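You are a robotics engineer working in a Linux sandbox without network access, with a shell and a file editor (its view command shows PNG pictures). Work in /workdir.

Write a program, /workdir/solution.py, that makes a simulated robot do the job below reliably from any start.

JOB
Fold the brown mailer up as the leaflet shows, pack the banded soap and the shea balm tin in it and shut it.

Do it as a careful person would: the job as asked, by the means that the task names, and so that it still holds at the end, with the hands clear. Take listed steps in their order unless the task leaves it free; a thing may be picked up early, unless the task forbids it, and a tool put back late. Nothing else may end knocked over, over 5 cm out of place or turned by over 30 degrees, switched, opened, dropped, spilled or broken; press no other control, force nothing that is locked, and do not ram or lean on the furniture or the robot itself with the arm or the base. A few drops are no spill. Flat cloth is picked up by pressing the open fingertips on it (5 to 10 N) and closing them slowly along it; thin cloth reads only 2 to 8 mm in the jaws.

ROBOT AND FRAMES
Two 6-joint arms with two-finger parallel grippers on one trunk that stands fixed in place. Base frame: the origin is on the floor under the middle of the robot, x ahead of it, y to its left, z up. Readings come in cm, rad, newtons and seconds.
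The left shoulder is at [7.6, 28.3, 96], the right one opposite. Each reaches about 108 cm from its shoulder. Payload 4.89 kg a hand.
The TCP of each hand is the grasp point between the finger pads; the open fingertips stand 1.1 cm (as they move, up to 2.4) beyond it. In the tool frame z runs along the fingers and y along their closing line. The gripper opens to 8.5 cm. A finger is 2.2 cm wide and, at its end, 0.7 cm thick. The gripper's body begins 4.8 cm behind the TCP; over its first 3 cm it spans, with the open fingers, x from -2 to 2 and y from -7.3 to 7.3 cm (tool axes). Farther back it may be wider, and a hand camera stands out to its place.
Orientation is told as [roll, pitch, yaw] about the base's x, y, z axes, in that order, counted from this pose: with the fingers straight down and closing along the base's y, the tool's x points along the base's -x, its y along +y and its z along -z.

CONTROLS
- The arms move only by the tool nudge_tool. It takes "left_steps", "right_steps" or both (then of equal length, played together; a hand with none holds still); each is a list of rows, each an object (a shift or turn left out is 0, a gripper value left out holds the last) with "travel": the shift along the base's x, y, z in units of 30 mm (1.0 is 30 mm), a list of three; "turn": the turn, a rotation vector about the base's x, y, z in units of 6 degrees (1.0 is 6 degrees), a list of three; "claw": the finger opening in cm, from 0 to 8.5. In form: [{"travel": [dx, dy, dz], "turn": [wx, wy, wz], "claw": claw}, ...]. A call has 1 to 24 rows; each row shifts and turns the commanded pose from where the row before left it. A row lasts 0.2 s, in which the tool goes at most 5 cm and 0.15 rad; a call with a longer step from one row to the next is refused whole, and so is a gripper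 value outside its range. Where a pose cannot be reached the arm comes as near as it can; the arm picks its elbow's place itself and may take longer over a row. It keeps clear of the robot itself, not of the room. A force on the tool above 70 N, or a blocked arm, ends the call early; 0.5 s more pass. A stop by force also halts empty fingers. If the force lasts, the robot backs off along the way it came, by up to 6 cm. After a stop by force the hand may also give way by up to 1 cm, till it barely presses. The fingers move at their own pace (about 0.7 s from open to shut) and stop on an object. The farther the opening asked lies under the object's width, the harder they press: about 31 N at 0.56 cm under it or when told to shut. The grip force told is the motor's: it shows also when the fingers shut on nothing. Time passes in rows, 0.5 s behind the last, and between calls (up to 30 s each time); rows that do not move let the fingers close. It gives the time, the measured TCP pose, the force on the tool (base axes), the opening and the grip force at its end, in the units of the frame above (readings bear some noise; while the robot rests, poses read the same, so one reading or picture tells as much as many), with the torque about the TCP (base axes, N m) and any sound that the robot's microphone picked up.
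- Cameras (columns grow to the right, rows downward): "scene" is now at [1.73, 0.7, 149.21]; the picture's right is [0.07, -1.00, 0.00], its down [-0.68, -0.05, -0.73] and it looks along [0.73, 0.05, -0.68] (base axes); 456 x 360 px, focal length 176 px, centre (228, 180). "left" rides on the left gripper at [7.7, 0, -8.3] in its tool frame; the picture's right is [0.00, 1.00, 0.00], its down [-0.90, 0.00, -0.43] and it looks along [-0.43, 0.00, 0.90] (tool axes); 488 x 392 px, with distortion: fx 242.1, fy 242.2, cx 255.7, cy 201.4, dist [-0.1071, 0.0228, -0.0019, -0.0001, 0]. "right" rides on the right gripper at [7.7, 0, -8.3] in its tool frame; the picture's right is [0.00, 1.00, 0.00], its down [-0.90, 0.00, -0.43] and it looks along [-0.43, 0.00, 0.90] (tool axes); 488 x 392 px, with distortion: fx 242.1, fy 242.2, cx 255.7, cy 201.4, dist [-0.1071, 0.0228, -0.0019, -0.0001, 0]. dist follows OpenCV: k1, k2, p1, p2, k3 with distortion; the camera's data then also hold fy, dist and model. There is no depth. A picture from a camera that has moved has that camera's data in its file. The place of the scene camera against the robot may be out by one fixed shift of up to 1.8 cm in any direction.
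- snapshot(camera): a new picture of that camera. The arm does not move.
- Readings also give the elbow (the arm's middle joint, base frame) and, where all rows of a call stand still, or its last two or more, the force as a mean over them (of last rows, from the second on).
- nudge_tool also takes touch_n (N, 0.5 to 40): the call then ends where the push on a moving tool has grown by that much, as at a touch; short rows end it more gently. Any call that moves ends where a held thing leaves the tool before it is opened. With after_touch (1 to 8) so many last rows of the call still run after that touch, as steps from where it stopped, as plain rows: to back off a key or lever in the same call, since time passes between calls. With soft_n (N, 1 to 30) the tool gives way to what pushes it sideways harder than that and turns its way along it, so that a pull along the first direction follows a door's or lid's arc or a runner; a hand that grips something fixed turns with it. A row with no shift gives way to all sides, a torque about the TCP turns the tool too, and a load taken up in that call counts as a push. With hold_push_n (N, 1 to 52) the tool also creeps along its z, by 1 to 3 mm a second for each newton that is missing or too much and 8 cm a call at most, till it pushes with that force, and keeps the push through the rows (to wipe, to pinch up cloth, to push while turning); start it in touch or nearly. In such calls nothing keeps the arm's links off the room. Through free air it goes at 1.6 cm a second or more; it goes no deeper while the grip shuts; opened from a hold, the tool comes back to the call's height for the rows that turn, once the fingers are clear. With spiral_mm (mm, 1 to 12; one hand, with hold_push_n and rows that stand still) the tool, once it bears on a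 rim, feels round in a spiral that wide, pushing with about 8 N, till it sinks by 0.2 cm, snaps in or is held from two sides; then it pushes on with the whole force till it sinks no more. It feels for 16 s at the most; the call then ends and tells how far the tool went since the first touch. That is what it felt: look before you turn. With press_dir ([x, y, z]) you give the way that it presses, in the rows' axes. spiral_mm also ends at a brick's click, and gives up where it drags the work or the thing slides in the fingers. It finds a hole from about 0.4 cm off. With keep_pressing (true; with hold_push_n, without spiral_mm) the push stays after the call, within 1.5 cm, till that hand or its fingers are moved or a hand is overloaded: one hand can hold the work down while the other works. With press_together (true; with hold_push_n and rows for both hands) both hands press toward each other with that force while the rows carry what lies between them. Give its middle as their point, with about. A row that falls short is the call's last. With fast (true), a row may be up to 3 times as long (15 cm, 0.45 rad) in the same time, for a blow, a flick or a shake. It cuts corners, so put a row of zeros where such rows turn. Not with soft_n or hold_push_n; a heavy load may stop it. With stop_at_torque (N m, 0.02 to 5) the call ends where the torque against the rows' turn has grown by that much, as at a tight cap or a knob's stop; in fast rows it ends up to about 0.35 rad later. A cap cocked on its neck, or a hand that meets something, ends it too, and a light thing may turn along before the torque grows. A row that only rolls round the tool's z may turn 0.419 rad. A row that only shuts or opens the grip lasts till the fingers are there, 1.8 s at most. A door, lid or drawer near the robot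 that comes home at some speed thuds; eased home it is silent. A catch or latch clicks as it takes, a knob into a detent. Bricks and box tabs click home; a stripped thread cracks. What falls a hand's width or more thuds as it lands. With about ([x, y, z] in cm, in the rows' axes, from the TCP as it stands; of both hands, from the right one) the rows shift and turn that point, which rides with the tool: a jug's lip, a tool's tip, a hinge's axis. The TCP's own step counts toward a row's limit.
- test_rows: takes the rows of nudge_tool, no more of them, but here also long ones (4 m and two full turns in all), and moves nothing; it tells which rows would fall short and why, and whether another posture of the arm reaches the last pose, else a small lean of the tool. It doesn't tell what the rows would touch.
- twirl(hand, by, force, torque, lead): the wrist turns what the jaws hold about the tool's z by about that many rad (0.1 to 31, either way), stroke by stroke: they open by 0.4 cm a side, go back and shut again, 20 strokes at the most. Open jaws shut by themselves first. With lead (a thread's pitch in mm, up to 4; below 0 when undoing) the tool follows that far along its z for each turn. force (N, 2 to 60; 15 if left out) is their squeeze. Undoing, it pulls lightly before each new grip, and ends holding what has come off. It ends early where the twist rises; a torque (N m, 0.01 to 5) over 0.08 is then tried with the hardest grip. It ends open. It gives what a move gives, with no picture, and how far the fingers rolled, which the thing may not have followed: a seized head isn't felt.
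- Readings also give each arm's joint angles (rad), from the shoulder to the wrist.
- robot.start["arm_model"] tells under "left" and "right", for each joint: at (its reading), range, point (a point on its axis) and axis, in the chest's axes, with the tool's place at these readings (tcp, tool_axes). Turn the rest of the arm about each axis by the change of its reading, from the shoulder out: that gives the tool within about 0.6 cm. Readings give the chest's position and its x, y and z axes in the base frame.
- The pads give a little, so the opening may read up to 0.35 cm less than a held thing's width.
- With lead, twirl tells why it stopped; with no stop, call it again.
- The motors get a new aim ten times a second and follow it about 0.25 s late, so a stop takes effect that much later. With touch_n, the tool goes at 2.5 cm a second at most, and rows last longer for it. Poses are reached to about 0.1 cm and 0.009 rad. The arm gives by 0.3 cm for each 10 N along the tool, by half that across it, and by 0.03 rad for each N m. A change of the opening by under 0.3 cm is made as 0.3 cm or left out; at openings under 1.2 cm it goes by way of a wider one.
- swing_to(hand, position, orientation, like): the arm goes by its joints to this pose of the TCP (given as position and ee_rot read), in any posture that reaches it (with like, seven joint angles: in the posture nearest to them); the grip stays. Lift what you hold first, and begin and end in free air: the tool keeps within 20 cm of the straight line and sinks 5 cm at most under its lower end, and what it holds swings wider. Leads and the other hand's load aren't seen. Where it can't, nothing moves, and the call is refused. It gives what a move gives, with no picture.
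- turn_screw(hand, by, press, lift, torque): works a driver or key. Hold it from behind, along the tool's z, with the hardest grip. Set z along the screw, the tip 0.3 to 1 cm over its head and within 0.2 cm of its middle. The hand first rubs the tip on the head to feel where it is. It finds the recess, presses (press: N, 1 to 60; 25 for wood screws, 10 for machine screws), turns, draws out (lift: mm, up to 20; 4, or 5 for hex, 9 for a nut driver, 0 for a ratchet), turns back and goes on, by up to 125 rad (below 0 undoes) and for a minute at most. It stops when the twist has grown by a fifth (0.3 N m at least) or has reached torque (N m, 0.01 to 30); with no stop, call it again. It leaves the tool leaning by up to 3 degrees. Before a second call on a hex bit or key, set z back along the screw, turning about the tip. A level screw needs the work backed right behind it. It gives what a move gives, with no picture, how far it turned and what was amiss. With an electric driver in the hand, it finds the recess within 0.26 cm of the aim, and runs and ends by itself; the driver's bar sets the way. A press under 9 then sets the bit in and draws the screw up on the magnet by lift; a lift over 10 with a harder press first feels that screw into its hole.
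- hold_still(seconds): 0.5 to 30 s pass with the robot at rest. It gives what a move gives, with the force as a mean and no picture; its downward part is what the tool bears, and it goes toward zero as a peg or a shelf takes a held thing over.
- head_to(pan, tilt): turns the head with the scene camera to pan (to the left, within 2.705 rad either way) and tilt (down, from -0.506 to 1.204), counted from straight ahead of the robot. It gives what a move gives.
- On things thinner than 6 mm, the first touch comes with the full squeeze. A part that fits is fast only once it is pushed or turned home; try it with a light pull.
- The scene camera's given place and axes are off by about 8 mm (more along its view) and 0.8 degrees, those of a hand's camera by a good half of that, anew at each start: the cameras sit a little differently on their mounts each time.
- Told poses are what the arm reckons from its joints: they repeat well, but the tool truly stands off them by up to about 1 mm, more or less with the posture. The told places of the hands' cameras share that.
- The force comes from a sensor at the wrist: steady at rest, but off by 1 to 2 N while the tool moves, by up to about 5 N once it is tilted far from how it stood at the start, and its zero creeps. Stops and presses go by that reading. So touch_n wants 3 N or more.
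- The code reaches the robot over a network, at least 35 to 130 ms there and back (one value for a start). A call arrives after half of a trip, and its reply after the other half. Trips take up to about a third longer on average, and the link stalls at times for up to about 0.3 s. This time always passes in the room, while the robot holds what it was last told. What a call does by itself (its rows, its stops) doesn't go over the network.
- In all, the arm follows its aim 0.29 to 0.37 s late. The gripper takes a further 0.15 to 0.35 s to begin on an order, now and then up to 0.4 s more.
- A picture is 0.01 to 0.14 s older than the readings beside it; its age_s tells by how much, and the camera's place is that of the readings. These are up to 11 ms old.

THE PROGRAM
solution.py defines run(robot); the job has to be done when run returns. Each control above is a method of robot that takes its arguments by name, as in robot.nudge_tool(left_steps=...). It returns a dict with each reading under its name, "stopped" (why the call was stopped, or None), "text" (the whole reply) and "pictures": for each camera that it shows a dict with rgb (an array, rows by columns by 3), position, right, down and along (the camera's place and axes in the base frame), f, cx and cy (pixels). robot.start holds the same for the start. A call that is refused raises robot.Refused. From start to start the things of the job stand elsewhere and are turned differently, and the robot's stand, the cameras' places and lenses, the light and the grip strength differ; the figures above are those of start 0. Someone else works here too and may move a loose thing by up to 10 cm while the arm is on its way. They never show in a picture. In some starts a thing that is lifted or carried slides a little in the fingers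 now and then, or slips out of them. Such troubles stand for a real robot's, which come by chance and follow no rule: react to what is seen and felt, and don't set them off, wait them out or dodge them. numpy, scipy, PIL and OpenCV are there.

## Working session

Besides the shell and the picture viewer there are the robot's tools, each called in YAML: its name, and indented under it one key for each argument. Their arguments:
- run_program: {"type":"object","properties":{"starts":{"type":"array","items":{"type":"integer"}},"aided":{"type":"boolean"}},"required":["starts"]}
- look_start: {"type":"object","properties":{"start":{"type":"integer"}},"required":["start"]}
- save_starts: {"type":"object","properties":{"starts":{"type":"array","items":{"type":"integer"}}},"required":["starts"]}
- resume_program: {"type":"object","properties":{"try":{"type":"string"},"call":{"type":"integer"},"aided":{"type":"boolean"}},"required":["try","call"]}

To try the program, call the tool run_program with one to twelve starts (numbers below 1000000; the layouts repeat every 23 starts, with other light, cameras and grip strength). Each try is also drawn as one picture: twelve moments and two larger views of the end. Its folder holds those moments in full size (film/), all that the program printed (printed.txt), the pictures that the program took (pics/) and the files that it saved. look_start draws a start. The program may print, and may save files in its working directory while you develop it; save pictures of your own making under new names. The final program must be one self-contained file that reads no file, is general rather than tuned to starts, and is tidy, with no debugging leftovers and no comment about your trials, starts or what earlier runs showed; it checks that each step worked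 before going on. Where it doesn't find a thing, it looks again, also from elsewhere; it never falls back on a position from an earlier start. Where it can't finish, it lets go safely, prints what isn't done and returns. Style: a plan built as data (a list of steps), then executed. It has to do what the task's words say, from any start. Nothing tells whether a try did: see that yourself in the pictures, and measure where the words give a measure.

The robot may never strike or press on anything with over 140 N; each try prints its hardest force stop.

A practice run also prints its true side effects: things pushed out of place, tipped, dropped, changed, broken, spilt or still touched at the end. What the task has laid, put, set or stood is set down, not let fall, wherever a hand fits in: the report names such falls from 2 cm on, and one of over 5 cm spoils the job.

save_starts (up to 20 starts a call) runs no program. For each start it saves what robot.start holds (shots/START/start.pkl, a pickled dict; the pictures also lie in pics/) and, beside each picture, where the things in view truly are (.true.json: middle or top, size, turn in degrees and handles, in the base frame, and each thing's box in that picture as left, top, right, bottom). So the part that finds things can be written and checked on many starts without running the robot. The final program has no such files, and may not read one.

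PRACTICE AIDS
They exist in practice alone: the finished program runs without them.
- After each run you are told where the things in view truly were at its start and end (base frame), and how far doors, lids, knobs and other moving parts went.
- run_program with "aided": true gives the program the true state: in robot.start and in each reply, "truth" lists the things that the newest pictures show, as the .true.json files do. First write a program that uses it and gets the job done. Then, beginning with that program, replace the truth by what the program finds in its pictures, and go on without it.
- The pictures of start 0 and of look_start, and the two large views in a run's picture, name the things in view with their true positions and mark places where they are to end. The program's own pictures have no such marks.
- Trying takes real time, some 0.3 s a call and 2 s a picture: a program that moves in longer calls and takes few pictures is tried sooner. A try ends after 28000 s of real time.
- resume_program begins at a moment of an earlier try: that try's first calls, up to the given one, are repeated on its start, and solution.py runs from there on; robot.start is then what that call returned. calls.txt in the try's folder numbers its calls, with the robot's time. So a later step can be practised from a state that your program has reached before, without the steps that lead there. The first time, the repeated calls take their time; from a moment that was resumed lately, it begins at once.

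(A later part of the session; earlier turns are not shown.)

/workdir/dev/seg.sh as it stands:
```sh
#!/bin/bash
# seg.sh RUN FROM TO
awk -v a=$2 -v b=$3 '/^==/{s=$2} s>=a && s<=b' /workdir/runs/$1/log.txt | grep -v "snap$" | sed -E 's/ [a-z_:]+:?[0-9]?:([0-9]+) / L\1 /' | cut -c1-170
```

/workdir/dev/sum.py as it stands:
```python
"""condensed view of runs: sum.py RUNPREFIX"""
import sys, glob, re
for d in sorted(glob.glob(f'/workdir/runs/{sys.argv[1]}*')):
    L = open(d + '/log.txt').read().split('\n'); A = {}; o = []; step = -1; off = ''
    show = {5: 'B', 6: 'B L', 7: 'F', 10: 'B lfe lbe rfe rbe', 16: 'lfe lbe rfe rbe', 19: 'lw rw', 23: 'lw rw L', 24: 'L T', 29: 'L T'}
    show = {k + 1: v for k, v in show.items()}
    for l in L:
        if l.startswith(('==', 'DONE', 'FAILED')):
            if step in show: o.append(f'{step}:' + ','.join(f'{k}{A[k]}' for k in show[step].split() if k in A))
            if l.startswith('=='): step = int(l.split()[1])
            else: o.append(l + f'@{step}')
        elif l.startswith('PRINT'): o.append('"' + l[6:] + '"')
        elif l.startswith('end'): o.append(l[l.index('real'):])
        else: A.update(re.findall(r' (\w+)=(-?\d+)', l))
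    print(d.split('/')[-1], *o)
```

run_program:
  starts: [16,13,4,12,21]
  aided: true

```text
start 16: the program ran to its end; ended at 833 s after 406 calls; force stops 0; side effects: none; picture: runs/051_start16/film.png
truly, at the start (base frame, cm): brown mailer middle [76.3, 15.2, 74.1], turned -76.0 degrees; banded soap middle [98.1, -1.4, 75.0], turned 28.0 degrees; brown mailer inside top [76.7, 15.3, 74.3], turned -76.0 degrees; shea balm tin middle [107.2, 11.9, 74.9], turned 140.0 degrees; brown mailer left inner wall middle [71.9, 32.7, 74.1], turned to -0.0 degrees (shut 90.0, open 0.0); gift tray middle [53.0, 49.5, 75.4], turned -45.0 degrees; brown mailer left wall top middle [72.6, 29.7, 74.1], turned to -0.0 degrees (shut 90.0, open 0.0); brown mailer left front ear middle [66.0, 23.6, 74.1], turned to -0.0 degrees (shut 90.0, open 0.0); brown mailer left outer wall middle [73.4, 26.6, 74.1], turned to -0.0 degrees (shut 90.0, open 0.0); brown mailer right front ear middle [71.3, 2.8, 74.1], turned to -0.0 degrees (shut 90.0, open 0.0); brown mailer left back ear middle [81.3, 27.5, 74.1], turned to 0.0 degrees (shut 90.0, open 0.0); brown mailer front wall middle [68.5, 13.2, 74.1], turned to 0.0 degrees (shut 90.0, open 0.0); brown mailer right inner wall middle [80.8, -2.4, 74.1], turned to -0.0 degrees (shut 90.0, open 0.0); brown mailer right wall top middle [80.0, 0.6, 74.1], turned to -0.0 degrees (shut 90.0, open 0.0); brown mailer left lid wing middle [89.4, 28.6, 74.1], turned to 0.0 degrees (shut 90.0, open 0.0); brown mailer right outer wall middle [79.2, 3.8, 74.1], turned to -0.0 degrees (shut 90.0, open 0.0)
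truly, at the end (base frame, cm): brown mailer right wall top middle [76.9, 6.8, 79.9], turned to 92.0 degrees (shut 90.0, open 0.0); brown mailer right outer wall middle [77.0, 6.5, 77.1], turned to 89.5 degrees (shut 90.0, open 0.0); brown mailer right lid wing middle [76.8, 7.7, 77.6], turned to 92.9 degrees (shut 90.0, open 0.0); brown mailer right inner wall middle [76.8, 7.2, 77.1], turned to 87.3 degrees (shut 90.0, open 0.0); brown mailer front wall middle [69.8, 13.9, 77.0], turned to 89.4 degrees (shut 90.0, open 0.0); brown mailer lid middle [74.9, 15.1, 79.8], turned to 91.4 degrees (shut 90.0, open 0.0); brown mailer left wall top middle [72.8, 23.4, 80.0], turned to 88.7 degrees (shut 90.0, open 0.0); brown mailer back wall middle [79.8, 16.3, 77.1], turned to 90.9 degrees (shut 90.0, open 0.0); brown mailer left lid wing middle [73.2, 22.4, 77.7], turned to 96.9 degrees (shut 90.0, open 0.0); brown mailer left outer wall middle [72.8, 23.7, 77.1], turned to 89.5 degrees (shut 90.0, open 0.0); gift tray middle [53.0, 49.5, 75.4], turned -45.0 degrees
truly, parts that move: brown mailer left inner wall turns from 90 (shut) to 0 (open) degrees: -0 at the start, -0 to 109.2 on the way, 90.6 at the end; brown mailer left wall top turns from 90 (shut) to 0 (open) degrees: -0 at the start, -0 to 99 on the way, 88.7 at the end; brown mailer left front ear turns from 90 (shut) to 0 (open) degrees: -0 at the start, -12.4 to 158.1 on the way, 89.4 at the end; brown mailer left outer wall turns from 90 (shut) to 0 (open) degrees: -0 at the start, -0.2 to 90.5 on the way, 89.5 at the end; brown mailer right front ear turns from 90 (shut) to 0 (open) degrees: -0 at the start, -12.4 to 155 on the way, 89.4 at the end; brown mailer left back ear turns from 90 (shut) to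 0 (open) degrees: 0 at the start, -77.2 to 155.7 on the way, 89.4 at the end; brown mailer front wall turns from 90 (shut) to 0 (open) degrees: 0 at the start, -5.1 to 140.8 on the way, 89.4 at the end; brown mailer right inner wall turns from 90 (shut) to 0 (open) degrees: -0 at the start, -0 to 109.4 on the way, 87.3 at the end

start 13: the program ran to its end; ended at 472 s after 237 calls; force stops 3, the hardest at 70 N; side effects: none; picture: runs/051_start13/film.png
truly, at the start (base frame, cm): brown mailer middle [72.2, 18.9, 74.2], turned -21.0 degrees; banded soap middle [95.1, -6.5, 75.0], turned -119.0 degrees; brown mailer inside top [72.4, 19.3, 74.3], turned -21.0 degrees; shea balm tin middle [102.7, 16.1, 74.9], turned -137.0 degrees; brown mailer left lid wing middle [68.9, 37.4, 74.2], turned to -0.0 degrees (shut 90.0, open 0.0); brown mailer left back ear middle [65.1, 30.2, 74.2], turned to -0.0 degrees (shut 90.0, open 0.0); brown mailer lid middle [78.0, 33.8, 74.2], turned to 0.0 degrees (shut 90.0, open 0.0); brown mailer tuck flap middle [80.7, 40.8, 74.1], turned to 0.0 degrees (shut 90.0, open 0.0); gift tray middle [53.0, 49.5, 75.4], turned -45.0 degrees; brown mailer back wall middle [75.2, 26.5, 74.2], turned to -0.0 degrees (shut 90.0, open 0.0); brown mailer left outer wall middle [61.3, 23.2, 74.2], turned to -0.0 degrees (shut 90.0, open 0.0); brown mailer left wall top middle [58.3, 24.4, 74.2], turned to -0.0 degrees (shut 90.0, open 0.0); brown mailer left inner wall middle [55.3, 25.5, 74.2], turned to -0.0 degrees (shut 90.0, open 0.0); brown mailer right lid wing middle [87.2, 30.3, 74.2], turned to -0.0 degrees (shut 90.0, open 0.0); mailer leaflet middle [100.1, 46.6, 87.3], turned -43.0 degrees; brown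 mailer right back ear middle [85.1, 22.4, 74.2], turned to -0.0 degrees (shut 90.0, open 0.0)
truly, at the end (base frame, cm): brown mailer middle [72.4, 16.9, 74.2], turned -43.0 degrees; banded soap middle [76.0, 62.6, 75.0], turned -70.0 degrees; brown mailer inside top [72.7, 17.2, 74.3], turned -43.0 degrees; shea balm tin middle [76.5, 50.6, 74.9], turned -108.0 degrees; brown mailer left front ear middle [59.1, 18.4, 74.2], turned to -0.0 degrees (shut 90.0, open 0.0); brown mailer left wall top middle [61.4, 27.1, 74.1], turned to 0.0 degrees (shut 90.0, open 0.0); brown mailer left inner wall middle [59.1, 29.2, 74.2], turned to 0.0 degrees (shut 90.0, open 0.0); brown mailer left outer wall middle [63.8, 24.9, 74.2], turned to -0.0 degrees (shut 90.0, open 0.0); brown mailer front wall middle [67.0, 11.0, 74.2], turned to -0.0 degrees (shut 90.0, open 0.0); brown mailer left back ear middle [69.9, 30.0, 74.2], turned to 0.0 degrees (shut 90.0, open 0.0); brown mailer back wall middle [77.9, 22.8, 74.2], turned to -0.0 degrees (shut 90.0, open 0.0); brown mailer left lid wing middle [76.0, 35.3, 74.2], turned to 0.0 degrees (shut 90.0, open 0.0); brown mailer right front ear middle [74.9, 3.8, 74.2], turned to 0.0 degrees (shut 90.0, open 0.0); brown mailer lid middle [83.2, 28.6, 74.1], turned to 0.0 degrees (shut 90.0, open 0.0); brown mailer right outer wall middle [81.0, 8.9, 74.2], turned to -0.0 degrees (shut 90.0, open 0.0); gift tray middle [53.0, 49.5, 75.4], turned -45.0 degrees
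truly, parts that move: brown mailer left lid wing turns from 90 (shut) to 0 (open) degrees: -0 at the start, -0 to -0 on the way, 0 at the end; brown mailer left back ear turns from 90 (shut) to 0 (open) degrees: -0 at the start, -0 to -0 on the way, 0 at the end; brown mailer lid turns from 90 (shut) to 0 (open) degrees: 0 at the start, 0 to 0 on the way, 0 at the end; brown mailer tuck flap turns from 90 (shut) to 0 (open) degrees: 0 at the start, 0 to 0 on the way, 0 at the end; brown mailer back wall turns from 90 (shut) to 0 (open) degrees: -0 at the start, -0 to -0 on the way, -0 at the end; brown mailer left outer wall turns from 90 (shut) to 0 (open) degrees: -0 at the start, -0 to -0 on the way, -0 at the end; brown mailer left wall top turns from 90 (shut) to 0 (open) degrees: -0 at the start, -0 to -0 on the way, 0 at the end; brown mailer left inner wall turns from 90 (shut) to 0 (open) degrees: -0 at the start, -0 to -0 on the way, 0 at the end
slide the mailer to the table's edge: stopped in row 15 (left hand): the force on the tool passed its limit at 70 N (the readings are from after the stop); the commanded pose is now the measured one
slide the mailer to the table's edge: stopped in row 15 (left hand): the force on the tool passed its limit at 70 N (the readings are from after the stop); the commanded pose is now the measured one
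slide the mailer to the table's edge: the mailer does not slide into place
slide the mailer to the table's edge: stopped in row 15 (left hand): the force on the tool passed its limit at 70 N (the readings are from after the stop); the commanded pose is now the measured one

start 4: the program ran to its end; ended at 640 s after 287 calls; force stops 0; side effects: none; picture: runs/051_start4/film.png
truly, at the start (base frame, cm): brown mailer middle [79.2, 14.1, 74.2], turned -37.0 degrees; banded soap middle [94.1, 7.8, 75.3], turned -30.0 degrees; brown mailer inside top [79.5, 14.5, 74.3], turned -37.0 degrees; shea balm tin middle [94.5, 19.7, 75.2], turned -77.0 degrees; brown mailer left inner wall middle [64.8, 25.1, 74.2], turned to -0.0 degrees (shut 90.0, open 0.0); brown mailer left back ear middle [75.5, 26.9, 74.1], turned to 0.0 degrees (shut 90.0, open 0.0); brown mailer left wall top middle [67.3, 23.2, 74.2], turned to -0.0 degrees (shut 90.0, open 0.0); brown mailer left lid wing middle [81.1, 32.8, 74.1], turned to 0.0 degrees (shut 90.0, open 0.0); brown mailer left outer wall middle [69.9, 21.3, 74.2], turned to -0.0 degrees (shut 90.0, open 0.0); gift tray middle [49.5, 60.1, 75.4], turned -45.0 degrees; brown mailer left front ear middle [65.9, 14.4, 74.2], turned to -0.0 degrees (shut 90.0, open 0.0); brown mailer lid middle [88.9, 26.8, 74.1], turned to 0.0 degrees (shut 90.0, open 0.0); brown mailer back wall middle [84.1, 20.6, 74.1], turned to 0.0 degrees (shut 90.0, open 0.0); brown mailer front wall middle [74.3, 7.8, 74.2], turned to -0.0 degrees (shut 90.0, open 0.0); brown mailer tuck flap middle [93.4, 32.8, 74.1], turned to -0.0 degrees (shut 90.0, open 0.0); brown mailer right front ear middle [83.0, 1.3, 74.2], turned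 to -0.0 degrees (shut 90.0, open 0.0)
truly, at the end (base frame, cm): brown mailer right wall top middle [83.1, 7.6, 80.0], turned to 89.7 degrees (shut 90.0, open 0.0); brown mailer right outer wall middle [83.2, 7.3, 77.1], turned to 89.5 degrees (shut 90.0, open 0.0); brown mailer right inner wall middle [83.0, 8.0, 77.1], turned to 89.6 degrees (shut 90.0, open 0.0); brown mailer right lid wing middle [83.0, 8.5, 77.6], turned to 92.3 degrees (shut 90.0, open 0.0); brown mailer front wall middle [75.8, 14.5, 77.0], turned to 89.3 degrees (shut 90.0, open 0.0); brown mailer lid middle [80.9, 15.9, 79.7], turned to 91.5 degrees (shut 90.0, open 0.0); brown mailer left wall top middle [78.6, 24.1, 79.9], turned to 90.6 degrees (shut 90.0, open 0.0); brown mailer back wall middle [85.7, 17.2, 77.1], turned to 91.1 degrees (shut 90.0, open 0.0); brown mailer left lid wing middle [78.9, 23.2, 77.6], turned to 94.0 degrees (shut 90.0, open 0.0); brown mailer left outer wall middle [78.5, 24.4, 77.1], turned to 89.5 degrees (shut 90.0, open 0.0)
truly, parts that move: brown mailer left inner wall turns from 90 (shut) to 0 (open) degrees: -0 at the start, -0 to 109.5 on the way, 88.7 at the end; brown mailer left back ear turns from 90 (shut) to 0 (open) degrees: 0 at the start, -77 to 154.7 on the way, 89.5 at the end; brown mailer left wall top turns from 90 (shut) to 0 (open) degrees: -0 at the start, -0 to 92.6 on the way, 90.6 at the end; brown mailer left lid wing turns from 90 (shut) to 0 (open) degrees: 0 at the start, -7.8 to 163.5 on the way, 94 at the end; brown mailer left outer wall turns from 90 (shut) to 0 (open) degrees: -0 at the start, -0.9 to 90.5 on the way, 89.5 at the end; brown mailer left front ear turns from 90 (shut) to 0 (open) degrees: -0 at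 the start, -12.1 to 161.6 on the way, 89.4 at the end; brown mailer lid turns from 90 (shut) to 0 (open) degrees: 0 at the start, -47.4 to 91.5 on the way, 91.5 at the end; brown mailer back wall turns from 90 (shut) to 0 (open) degrees: 0 at the start, -3.5 to 160.6 on the way, 91.1 at the end

start 12: the program ran to its end; ended at 557 s after 246 calls; force stops 0; side effects: none; picture: runs/051_start12/film.png
truly, at the start (base frame, cm): brown mailer middle [58.5, -33.5, 74.1], turned -58.0 degrees; banded soap middle [47.9, -63.0, 75.0], turned 23.0 degrees; brown mailer inside top [58.8, -33.3, 74.3], turned -58.0 degrees; shea balm tin middle [72.7, -57.0, 74.9], turned 132.0 degrees; brown mailer left inner wall middle [48.9, -18.2, 74.1], turned to -0.0 degrees (shut 90.0, open 0.0); brown mailer left back ear middle [59.5, -20.2, 74.1], turned to 0.0 degrees (shut 90.0, open 0.0); brown mailer left wall top middle [50.5, -20.8, 74.1], turned to -0.0 degrees (shut 90.0, open 0.0); brown mailer left lid wing middle [66.8, -16.8, 74.1], turned to 0.0 degrees (shut 90.0, open 0.0); brown mailer left outer wall middle [52.2, -23.6, 74.1], turned to -0.0 degrees (shut 90.0, open 0.0); gift tray middle [62.5, 7.5, 75.4], turned -90.0 degrees; brown mailer front wall middle [51.6, -37.8, 74.1], turned to 0.0 degrees (shut 90.0, open 0.0); brown mailer right front ear middle [57.4, -46.8, 74.1], turned to -0.0 degrees (shut 90.0, open 0.0); brown mailer left front ear middle [46.1, -28.6, 74.1], turned to -0.0 degrees (shut 90.0, open 0.0); brown mailer back wall middle [65.3, -29.3, 74.1], turned to -0.0 degrees (shut 90.0, open 0.0); brown mailer lid middle [72.0, -25.1, 74.1], turned to -0.0 degrees (shut 90.0, open 0.0); brown mailer right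 outer wall middle [64.7, -43.5, 74.1], turned to -0.0 degrees (shut 90.0, open 0.0)
truly, at the end (base frame, cm): brown mailer middle [53.2, -36.4, 74.1], turned -91.0 degrees; banded soap middle [53.3, -32.5, 75.3], turned 0.0 degrees; brown mailer left wall top middle [53.3, -27.8, 80.0], turned to 90.0 degrees (shut 90.0, open 0.0); brown mailer left outer wall middle [53.3, -27.5, 77.1], turned to 89.5 degrees (shut 90.0, open 0.0); brown mailer left lid wing middle [53.4, -28.7, 77.7], turned to 91.9 degrees (shut 90.0, open 0.0); brown mailer left inner wall middle [53.3, -28.2, 77.1], turned to 89.3 degrees (shut 90.0, open 0.0); brown mailer tuck flap middle [48.3, -36.3, 77.1], turned to 89.2 degrees (shut 90.0, open 0.0); brown mailer lid middle [53.2, -36.4, 79.8], turned to 90.4 degrees (shut 90.0, open 0.0); brown mailer front wall middle [48.0, -36.3, 77.0], turned to 89.3 degrees (shut 90.0, open 0.0); brown mailer right wall top middle [53.0, -44.9, 79.9], turned to 93.1 degrees (shut 90.0, open 0.0); brown mailer right lid wing middle [53.1, -43.9, 77.7], turned to 94.9 degrees (shut 90.0, open 0.0); brown mailer right outer wall middle [53.0, -45.2, 77.1], turned to 89.5 degrees (shut 90.0, open 0.0); brown mailer back wall middle [58.3, -36.5, 77.1], turned to 91.1 degrees (shut 90.0, open 0.0); gift tray middle [62.5, 7.5, 75.4], turned -90.0 degrees
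truly, parts that move: brown mailer left inner wall turns from 90 (shut) to 0 (open) degrees: -0 at the start, -0 to 108 on the way, 89.3 at the end; brown mailer left back ear turns from 90 (shut) to 0 (open) degrees: 0 at the start, -78.8 to 155.8 on the way, 89.4 at the end; brown mailer left wall top turns from 90 (shut) to 0 (open) degrees: -0 at the start, -0 to 99.3 on the way, 90 at the end; brown mailer left lid wing turns from 90 (shut) to 0 (open) degrees: 0 at the start, 0 to 158.7 on the way, 91.9 at the end; brown mailer left outer wall turns from 90 (shut) to 0 (open) degrees: -0 at the start, -0.1 to 90.5 on the way, 89.5 at the end; brown mailer front wall turns from 90 (shut) to 0 (open) degrees: 0 at the start, -2.5 to 141.4 on the way, 89.3 at the end; brown mailer right front ear turns from 90 (shut) to 0 (open) degrees: -0 at the start, -13.6 to 155.4 on the way, 89.4 at the end; brown mailer left front ear turns from 90 (shut) to 0 (open) degrees: -0 at the start, -13.6 to 160 on the way, 89.6 at the end

start 21: the program ran to its end; ended at 351 s after 142 calls; force stops 0; side effects: soap mailer front is still touched; picture: runs/051_start21/film.png
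truly, at the start (base frame, cm): brown mailer middle [57.0, -3.4, 74.2], turned -93.0 degrees; banded soap middle [69.3, -40.2, 75.0], turned 84.0 degrees; brown mailer inside top [57.4, -3.4, 74.3], turned -93.0 degrees; shea balm tin middle [63.4, -27.9, 74.9], turned 72.0 degrees; brown mailer left outer wall middle [57.5, 8.3, 74.2], turned to -0.0 degrees (shut 90.0, open 0.0); brown mailer left wall top middle [57.7, 11.5, 74.2], turned to -0.0 degrees (shut 90.0, open 0.0); brown mailer left front ear middle [49.6, 7.7, 74.2], turned to -0.0 degrees (shut 90.0, open 0.0); brown mailer right inner wall middle [56.2, -21.5, 74.2], turned to -0.0 degrees (shut 90.0, open 0.0); brown mailer left back ear middle [65.4, 7.0, 74.2], turned to -0.0 degrees (shut 90.0, open 0.0); brown mailer left inner wall middle [57.8, 14.7, 74.2], turned to -0.0 degrees (shut 90.0, open 0.0); brown mailer front wall middle [49.0, -3.1, 74.2], turned to -0.0 degrees (shut 90.0, open 0.0); brown mailer back wall middle [65.1, -3.8, 74.2], turned to -0.0 degrees (shut 90.0, open 0.0); brown mailer right wall top middle [56.3, -18.4, 74.2], turned to -0.0 degrees (shut 90.0, open 0.0); brown mailer left lid wing middle [73.4, 5.7, 74.2], turned to -0.0 degrees (shut 90.0, open 0.0); brown mailer right outer wall middle [56.5, -15.2, 74.2], turned to -0.0 degrees (shut 90.0, open 0.0); brown mailer lid middle [72.9, -4.1, 74.2], turned to 0.0 degrees (shut 90.0, open 0.0)
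truly, at the end (base frame, cm): brown mailer middle [53.3, -24.4, 74.1], turned -90.0 degrees; brown mailer inside top [53.7, -24.4, 74.3], turned -90.0 degrees; brown mailer front wall middle [48.1, -24.4, 77.0], turned to 89.6 degrees (shut 90.0, open 0.0); brown mailer left front ear middle [48.1, -13.7, 76.9], turned to -0.6 degrees (shut 90.0, open 0.0); brown mailer right lid wing middle [59.6, -34.2, 84.9], turned to 2.9 degrees (shut 90.0, open 0.0); brown mailer left outer wall middle [53.3, -12.7, 74.2], turned to 0.6 degrees (shut 90.0, open 0.0); brown mailer back wall middle [58.6, -24.4, 77.1], turned to 87.2 degrees (shut 90.0, open 0.0); brown mailer lid middle [59.7, -24.4, 84.8], turned to -8.3 degrees (shut 90.0, open 0.0); brown mailer right back ear middle [56.4, -33.3, 77.0], turned to 79.9 degrees (shut 90.0, open 0.0); brown mailer right front ear middle [50.4, -33.3, 76.9], turned to 80.1 degrees (shut 90.0, open 0.0); brown mailer left wall top middle [53.3, -9.4, 74.2], turned to 0.0 degrees (shut 90.0, open 0.0); brown mailer tuck flap middle [61.2, -24.4, 92.2], turned to -1.2 degrees (shut 90.0, open 0.0); brown mailer left back ear middle [60.1, -14.3, 76.8], turned to -44.2 degrees (shut 90.0, open 0.0); brown mailer right inner wall middle [53.3, -40.8, 76.8], turned to 67.2 degrees (shut 90.0, open 0.0); brown mailer left lid wing middle [59.7, -14.6, 84.9], turned to 0.0 degrees (shut 90.0, open 0.0); brown mailer right outer wall middle [53.3, -36.2, 74.2], turned to 0.7 degrees (shut 90.0, open 0.0)
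truly, parts that move: brown mailer left outer wall turns from 90 (shut) to 0 (open) degrees: -0 at the start, -0.1 to 0.9 on the way, 0.6 at the end; brown mailer left wall top turns from 90 (shut) to 0 (open) degrees: -0 at the start, -0 to 0.1 on the way, 0 at the end; brown mailer left front ear turns from 90 (shut) to 0 (open) degrees: -0 at the start, -14.2 to 1.2 on the way, -0.6 at the end; brown mailer right inner wall turns from 90 (shut) to 0 (open) degrees: -0 at the start, -0 to 129.1 on the way, 67.2 at the end; brown mailer left back ear turns from 90 (shut) to 0 (open) degrees: -0 at the start, -77.8 to 0.4 on the way, -44.2 at the end; brown mailer left inner wall turns from 90 (shut) to 0 (open) degrees: -0 at the start, -0 to -0 on the way, 0 at the end; brown mailer front wall turns from 90 (shut) to 0 (open) degrees: -0 at the start, -4.3 to 141.6 on the way, 89.6 at the end; brown mailer back wall turns from 90 (shut) to 0 (open) degrees: -0 at the start, -5.2 to 160.8 on the way, 87.2 at the end
roll the near side: the fingers missed the card
```

```bash
cd /workdir; cp -r src bak/src_051; python3 dev/sum.py 051 | cut -c1-420; grep -c UNMOVED runs/051*/log.txt; grep -B3 "UNMOVED False" runs/051*/log.txt | cut -c1-150; dev/seg.sh 051_start13 3 3 | grep -v "L7[0-9][0-9]" | cut -c1-110 | head -42; dev/seg.sh 051_start21 9 12
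```

```text
051_start12 6:B58 7:B97,L-9 8:F76 11:B86,lfe-1,lbe-45,rfe91,rbe90 17:lfe78,lbe91,rfe91,rbe90 20:lw92,rw3 24:lw92,rw95,L-9 25:L-26,T61 30:L90,T90 DONE@30 real 837 s
051_start13 "slide the mailer to the table's edge: stopped in row 15 (left hand): the force on the tool passed its limit at 70 N (the readings are from after the stop); the commanded pose is now the measured one" "slide the mailer to the table's edge: stopped in row 15 (left hand): the force on the tool passed its limit at 70 N (the readings are from after the stop); the commanded pose is now the measured one" "slide
051_start16 6:B58 7:B97,L-8 8:F75 11:B87,lfe92,lbe91,rfe-1,rbe-44 17:lfe91,lbe91,rfe90,rbe95 20:lw5,rw160 24:lw97,rw93,L-8 25:L-25,T61 30:L91,T88 DONE@30 real 1144 s
051_start21 6:B59 7:B97,L-8 8:F76 11:B87,lfe-1,lbe-44,rfe94,rbe90 "roll the near side: the fingers missed the card" FAILED@12 real 448 s
051_start4 6:B57 7:B97,L-8 8:F75 11:B82,lfe76,lbe88,rfe-1,rbe-44 17:lfe89,lbe90,rfe88,rbe95 20:lw6,rw92 24:lw94,rw92,L-10 25:L-25,T61 30:L92,T88 DONE@30 real 957 s
runs/051_start12/log.txt:7
runs/051_start13/log.txt:0
runs/051_start16/log.txt:17
runs/051_start21/log.txt:2
runs/051_start4/log.txt:7
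== 3 slide the mailer to the table's edge (call 43)
#46 L1175 N(-14.9 6.7 0.1) n[-2 0 6]
#47 L1176 N(-14.0 6.1 0.0) OFF(0.8 -0.0 y-0 t0) touch
#48 L1178 N(-14.5 6.1 5.8)
#51 L1175 N(-14.7 6.7 0.0) n[-2 -0 6] OFF(-0.1 0.1 y-0 t0)
#52 L1176 N(-13.9 6.1 0.0) n[2 0 3] OFF(0.9 -0.1 y-0 t0) touch
#53 L1178 N(-14.4 6.1 5.8)
#56 L1175 N(-14.6 -6.9 0.1) n[-1 1 4] OFF(-0.1 0.0 y-1 t0)
#57 L1176 N(-14.9 -4.1 0.1) OFF(-0.4 1.1 y-5 t0)
#58 L1178 N(-14.8 -4.5 5.9)
#61 L1175 N(14.6 6.8 0.0) OFF(-0.1 0.1 y-0 t0)
#62 L1176 N(12.9 -1.8 0.0) n[-0 3 3] OFF(-2.6 -3.2 y-19 t0)
#63 L1178 N(13.0 -1.6 5.9)
#66 L1175 N(-14.6 -6.8 0.1) OFF(-0.2 -0.0 y0 t0) stopped in row 15 (left hand): the force on the tool passed i
PRINT slide the mailer to the table's edge: stopped in row 15 (left hand): the force on the tool passed its li
#67 L1550 N(-14.6 -6.8 0.1) w2.01 OFF(0.2 0.1 y1 t0)
#68 L1552 N(-14.7 -6.8 11.0) w2.01
#75 L1175 N(-14.6 -6.9 0.0) n[-2 -1 4] OFF(-0.2 0.0 y0 t0)
#76 L1176 N(-14.4 -6.7 0.1) n[1 2 3] touch
#77 L1178 N(-14.7 -7.2 5.9)
#80 L1175 N(-14.7 -6.8 0.1) n[-2 -0 6]
#81 L1176 N(-14.5 -6.6 0.1) touch
#82 L1178 N(-14.8 -7.1 5.8)
#85 L1175 N(-14.6 -6.8 0.0) n[-1 -1 4]
#86 L1176 N(-14.3 -6.6 0.1) touch
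#87 L1178 N(-14.6 -7.0 5.8)
#90 L1175 N(-14.6 -6.9 0.1) n[-1 -0 8]
#91 L1176 N(-14.4 -6.6 0.1) touch
#92 L1178 N(-14.7 -7.1 5.8)
#95 L1175 N(-14.7 -6.8 0.0) n[-2 0 6]
#96 L1176 N(-14.4 -6.6 0.1) n[1 2 4] touch
#97 L1178 N(-14.7 -7.0 5.9)
#100 L1175 N(-14.6 -6.9 0.1) n[-2 -0 7]
#101 L1176 N(-14.2 -6.6 0.1) n[1 3 4] touch
#102 L1178 N(-14.6 -7.0 5.9)
#105 L1175 N(-14.6 -6.8 0.1) n[-1 0 5]
#106 L1176 N(-14.4 -6.5 0.1) touch
#107 L1178 N(-14.6 -7.0 5.8)
#110 L1175 N(-14.7 -6.9 0.1) stopped in row 15 (left hand): the force on the tool passed its limit at 70 N (th
PRINT slide the mailer to the table's edge: stopped in row 15 (left hand): the force on the tool passed its li
#111 L1550 N(-14.7 -6.9 0.1) w2.01 OFF(0.2 0.1 y0 t0)
#112 L1552 N(-14.7 -6.9 11.1) w2.01
== 9 hold the front wall (call 112)
#113 L725 F(4.0 -7.0 5.6) w4.00
#114 L726 F(4.1 -5.7 3.4) w4.00
#115 L1198 F(4.1 -5.2 3.5) w0.28 F=90 B=93
UNMOVED True
#118 L1201 F(4.1 -5.2 3.5) w0.32 f[-0 -2 15]
== 10 turn the near side to its hand (call 118)
#119 L1236 F(2.1 -1.2 3.5) w0.28 f[1 -3 13] OFF(1.2 5.2 y30 t0) B=91
== 11 fold the near ears in (call 119)
#120 L1377 N(-6.9 -1.7 1.6) f[1 -0 12] OFF(0.2 0.2 y1 t0) rfe=128
#121 L1377 N(-5.6 -2.7 1.6) f[1 -0 13] rfe=160
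#122 L1378 f[1 0 12]
#123 L1379 N(-16.2 -2.6 4.6) f[1 -0 14] rfe=94
#124 L1377 N(-5.5 2.8 1.6) f[0 0 12] B=89 rbe=154
#125 L1378 f[0 1 12] B=87
#126 L1379 N(-16.3 2.6 4.6) f[-0 1 12] rbe=90
#127 L738 N(-5.0 -7.8 31.1) f[-1 1 13]
== 12 roll the near side (call 128)
#129 L1395 N(-22.5 0.1 2.5) w4.56 F(4.3 -5.2 4.0) w0.28 OFF(0.3 -0.0 y-1 t2) F=88
#130 L1396 N(-17.7 0.4 3.0) w5.08 n[-31 5 3] f[25 -4 7] OFF(1.6 -0.1 y0 t3) F=91 ro=3 rt=2 ri=5
#131 L1397 n[-30 5 3] F(4.7 -5.2 3.3) w0.32 f[26 -3 9] OFF(1.6 -0.1 y0 t0) ro=-0
#132 L1398 N(-6.1 0.1 10.5) w4.60 f[2 1 8] OFF(0.8 -0.0 y-1 t0)
#133 L1399 N(-21.6 0.1 4.6) w4.60 f[2 1 7] rt=-1 ri=27
#134 L1400 N(-10.6 0.1 6.5) w4.76 f[3 1 8] rt=10 ri=108
#135 L1401 N(-7.6 0.1 6.5) w4.68 f[3 1 8] ro=2 rt=8 ri=129
#136 L1402 N(-6.8 0.1 4.7) w4.64 f[0 1 7] rt=0 ri=67
#137 L1403 N(-7.5 0.1 1.0) w3.12 f[1 2 7]
#138 L1404 N(-7.9 0.1 1.1) w2.44 f[1 2 7]
#139 L1405 N(-8.2 0.1 1.2) w1.72 f[1 2 6]
#140 L1406 N(-8.5 0.1 1.2) w0.44 f[1 2 7] rfe=80 rbe=80
PRINT roll the near side: the fingers missed the card
#141 L1550 N(-8.6 0.1 1.2) w2.48 f[0 2 6]
#142 L1552 N(-8.6 0.1 12.2) w2.48 f[-1 2 6]
FAILED
end F=91 B=87 L=-8 rw=3 T=-1 lbe=-44 rbe=80 lfe=-1 rfe=80 ro=2 rt=0 ri=67 real 448 s
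```

```bash
cd /workdir && for r in 16 4 12 21; do echo -n "$r: "; dev/seg.sh 051_start$r 3 3 | grep "L1176" | sed -E 's/.*N\(([-0-9]+)\.[0-9] ([-0-9]+)[^)]*\)/\1,\2/; s/ n\[.*\]//; s/ OFF\(.*\)//' | tr '\n' '|'; echo; done; for r in 051_start16 051_start4 051_start12 050_start21 050_start16 045_start9; do grep -A2 "roll the" runs/$r/log.txt | grep "^#" | sed -E 's/ roll_s:[0-9]+//' | cut -c1-120; done; dev/seg.sh 051_start4 11 12; dev/seg.sh 051_start12 17 17
```

```text
16: -12,2|12,2|
4: 6,-3|-14,-6 touch|-14,-6 touch|-14,-5 touch|-14,-6 touch|-14,-6 touch|-12,-3 touch|-14,-6 touch|-14,-4 touch|-12,-4|
12: -10,-7|-12,-3|11,-2|11,6|
21: 2,-1|-10,-7|13,2|6,5|-13,6 touch|11,-6|
#203 N(-22.5 0.0 2.6) w4.64 F(4.3 -5.3 3.9) w0.32 OFF(0.1 -0.2 y1 t5) F=91 ro=3
#204 N(-16.3 0.0 2.6) w4.64
#240 N(-8.8 -0.8 3.3) w0.96 F(22.6 0.1 2.5) w4.61 OFF(0.0 -0.4 y-0 t7)
#241 F(16.4 0.1 2.5) w4.61
#145 N(-22.6 0.1 2.6) w4.64 F(4.3 -5.5 4.2) w0.32 f[-2 -0 3] OFF(-0.0 -0.3 y-0 t7) F=93 ro=3 rt=2
#146 N(-16.5 0.1 2.6) w4.64 f[-2 -0 3]
#181 N(-9.1 -0.7 3.3) w0.95 F(22.5 0.0 2.6) w4.61 OFF(-0.3 -0.4 y-0 t7)
#182 F(16.3 -0.1 2.6) w4.61
#105 N(-22.5 0.0 2.7) w4.60 F(4.1 -5.2 4.0) w0.32 f[0 -2 4] OFF(0.2 -0.2 y0 t5) lo=3
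#106 N(-16.3 0.0 2.7) w4.60 ro=2
#141 N(-8.9 -0.8 3.3) w0.96 F(22.4 0.0 2.7) w4.60 OFF(-0.1 -0.1 y0 t7)
#142 F(16.2 0.0 2.7) w4.60
#120 N(-22.5 -0.0 2.6) w4.64 F(4.2 -5.2 4.0) w0.28 OFF(0.1 -0.1 y-0 t5) lo=3 lt=2
#121 N(-16.2 -0.1 2.7) w4.64 ro=2
#153 N(-8.8 -0.8 3.2) w0.96 F(22.6 0.1 2.6) w4.60 OFF(-0.1 -0.3 y-0 t7)
#154 F(16.4 0.1 2.7) w4.60
#92 N(-22.5 0.1 2.8) w4.61 F(4.2 -5.2 4.0) w0.32 OFF(0.1 -0.0 y1 t5) ro=3
#93 N(-16.3 0.1 2.7) w4.64 lo=2 rt=2
#126 N(-8.9 -0.7 3.3) w0.96 F(22.6 0.0 2.6) w4.67 OFF(-0.1 0.0 y-0 t7)
#127 F(16.4 0.0 2.6) w4.67
== 11 fold the near ears in (call 135)
#136 L1377 N(-7.6 -1.5 1.6) n[-4 1 1] f[-2 -1 11] lfe=120
#137 L1377 N(-5.5 -2.6 1.6) n[-3 2 2] f[-2 -1 11] lfe=162
#138 L1378 f[0 -1 9]
#139 L1379 N(-16.1 -2.6 4.6) f[-3 -1 12] lfe=94
#140 L1377 N(-5.4 2.7 1.6) n[-4 -0 1] f[-0 0 11] B=89 lbe=155
#141 L1378 n[-4 -0 1] f[-3 0 12] B=82 lbe=152
#142 L1379 N(-16.2 2.7 4.6) f[-3 -0 12] lfe=76 lbe=88
#143 L738 N(-7.6 -6.5 31.0) f[-1 -1 10]
== 12 roll the near side (call 144)
#145 L1395 N(-22.6 0.1 2.6) w4.64 F(4.3 -5.5 4.2) w0.32 f[-2 -0 3] OFF(-0.0 -0.3 y-0 t7) F=93 ro=3 rt=2
#146 L1396 N(-16.5 0.1 2.6) w4.64 f[-2 -0 3]
#147 L1397 F(3.9 -5.5 3.5) w0.29 f[-0 -1 10] OFF(-0.1 -0.3 y-0 t0) F=90 lo=10 lt=5 li=4 ro=1
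#148 L1398 N(-6.3 0.1 10.7) w4.68 n[-6 1 -0] f[-0 2 10] lo=90 lt=13 li=8 lfe=90 lbe=90
#149 L1399 N(-21.7 0.0 4.8) w4.64 f[1 0 9] lo=43 lt=4 li=1
#150 L1400 N(-10.7 0.1 6.6) w4.64 n[-4 2 0] f[-1 1 9] lo=90
#151 L1401 N(-7.8 0.1 6.6) w4.72 n[-6 1 2] f[-2 1 10] lt=34 li=11 lfe=92
#152 L1402 N(-6.9 0.1 5.0) w4.72 f[-1 -0 9] lt=90 li=16
#153 L1403 N(-7.6 0.1 1.1) w3.08 f[1 0 9] B=84 lt=93 li=64
#154 L1404 N(-7.9 0.1 1.1) w2.48 n[4 -1 -1] f[-0 -0 9] li=70 lfe=89
#155 L1405 N(-8.3 0.1 1.2) w1.64 f[-1 0 8] lt=74 li=98
#156 L1406 N(-8.6 0.2 1.2) w0.95 f[-1 0 9] lt=71 li=110
#157 L1408 N(-8.6 0.1 1.3) w3.04 f[-0 -1 9] lt=75 li=104
#158 L1409 N(-8.6 0.1 7.3) w3.04 f[-0 0 8]
== 17 fold the far ears in (call 131)
#132 L1377 n[-1 3 10] F(8.9 -1.5 1.6) f[3 -3 1] OFF(-0.1 0.1 y-1 t0) lfe=90
#133 L1377 n[-1 4 8] F(5.6 -2.6 1.6) lfe=160
#134 L1378 n[0 -4 15] B=89 rt=94
#135 L1379 n[-2 2 5] F(16.2 -2.6 4.6) lfe=93
#136 L1377 n[-0 3 11] F(5.5 2.8 1.6) lbe=156
#137 L1378 n[-1 3 9]
#138 L1379 n[-2 4 8] F(16.3 2.7 4.6) lbe=91
#139 L738 n[0 2 8] F(10.2 -4.0 31.1) OFF(-0.1 -0.1 y0 t0) lfe=78
```

```bash
cd /workdir && wc -l src/*.py
```

```text
  227 src/a_geometry.py
  272 src/b_vision.py
  161 src/c_arms.py
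  519 src/d_job.py
  314 src/e_folds.py
   85 src/f_plan.py
 1578 total
```

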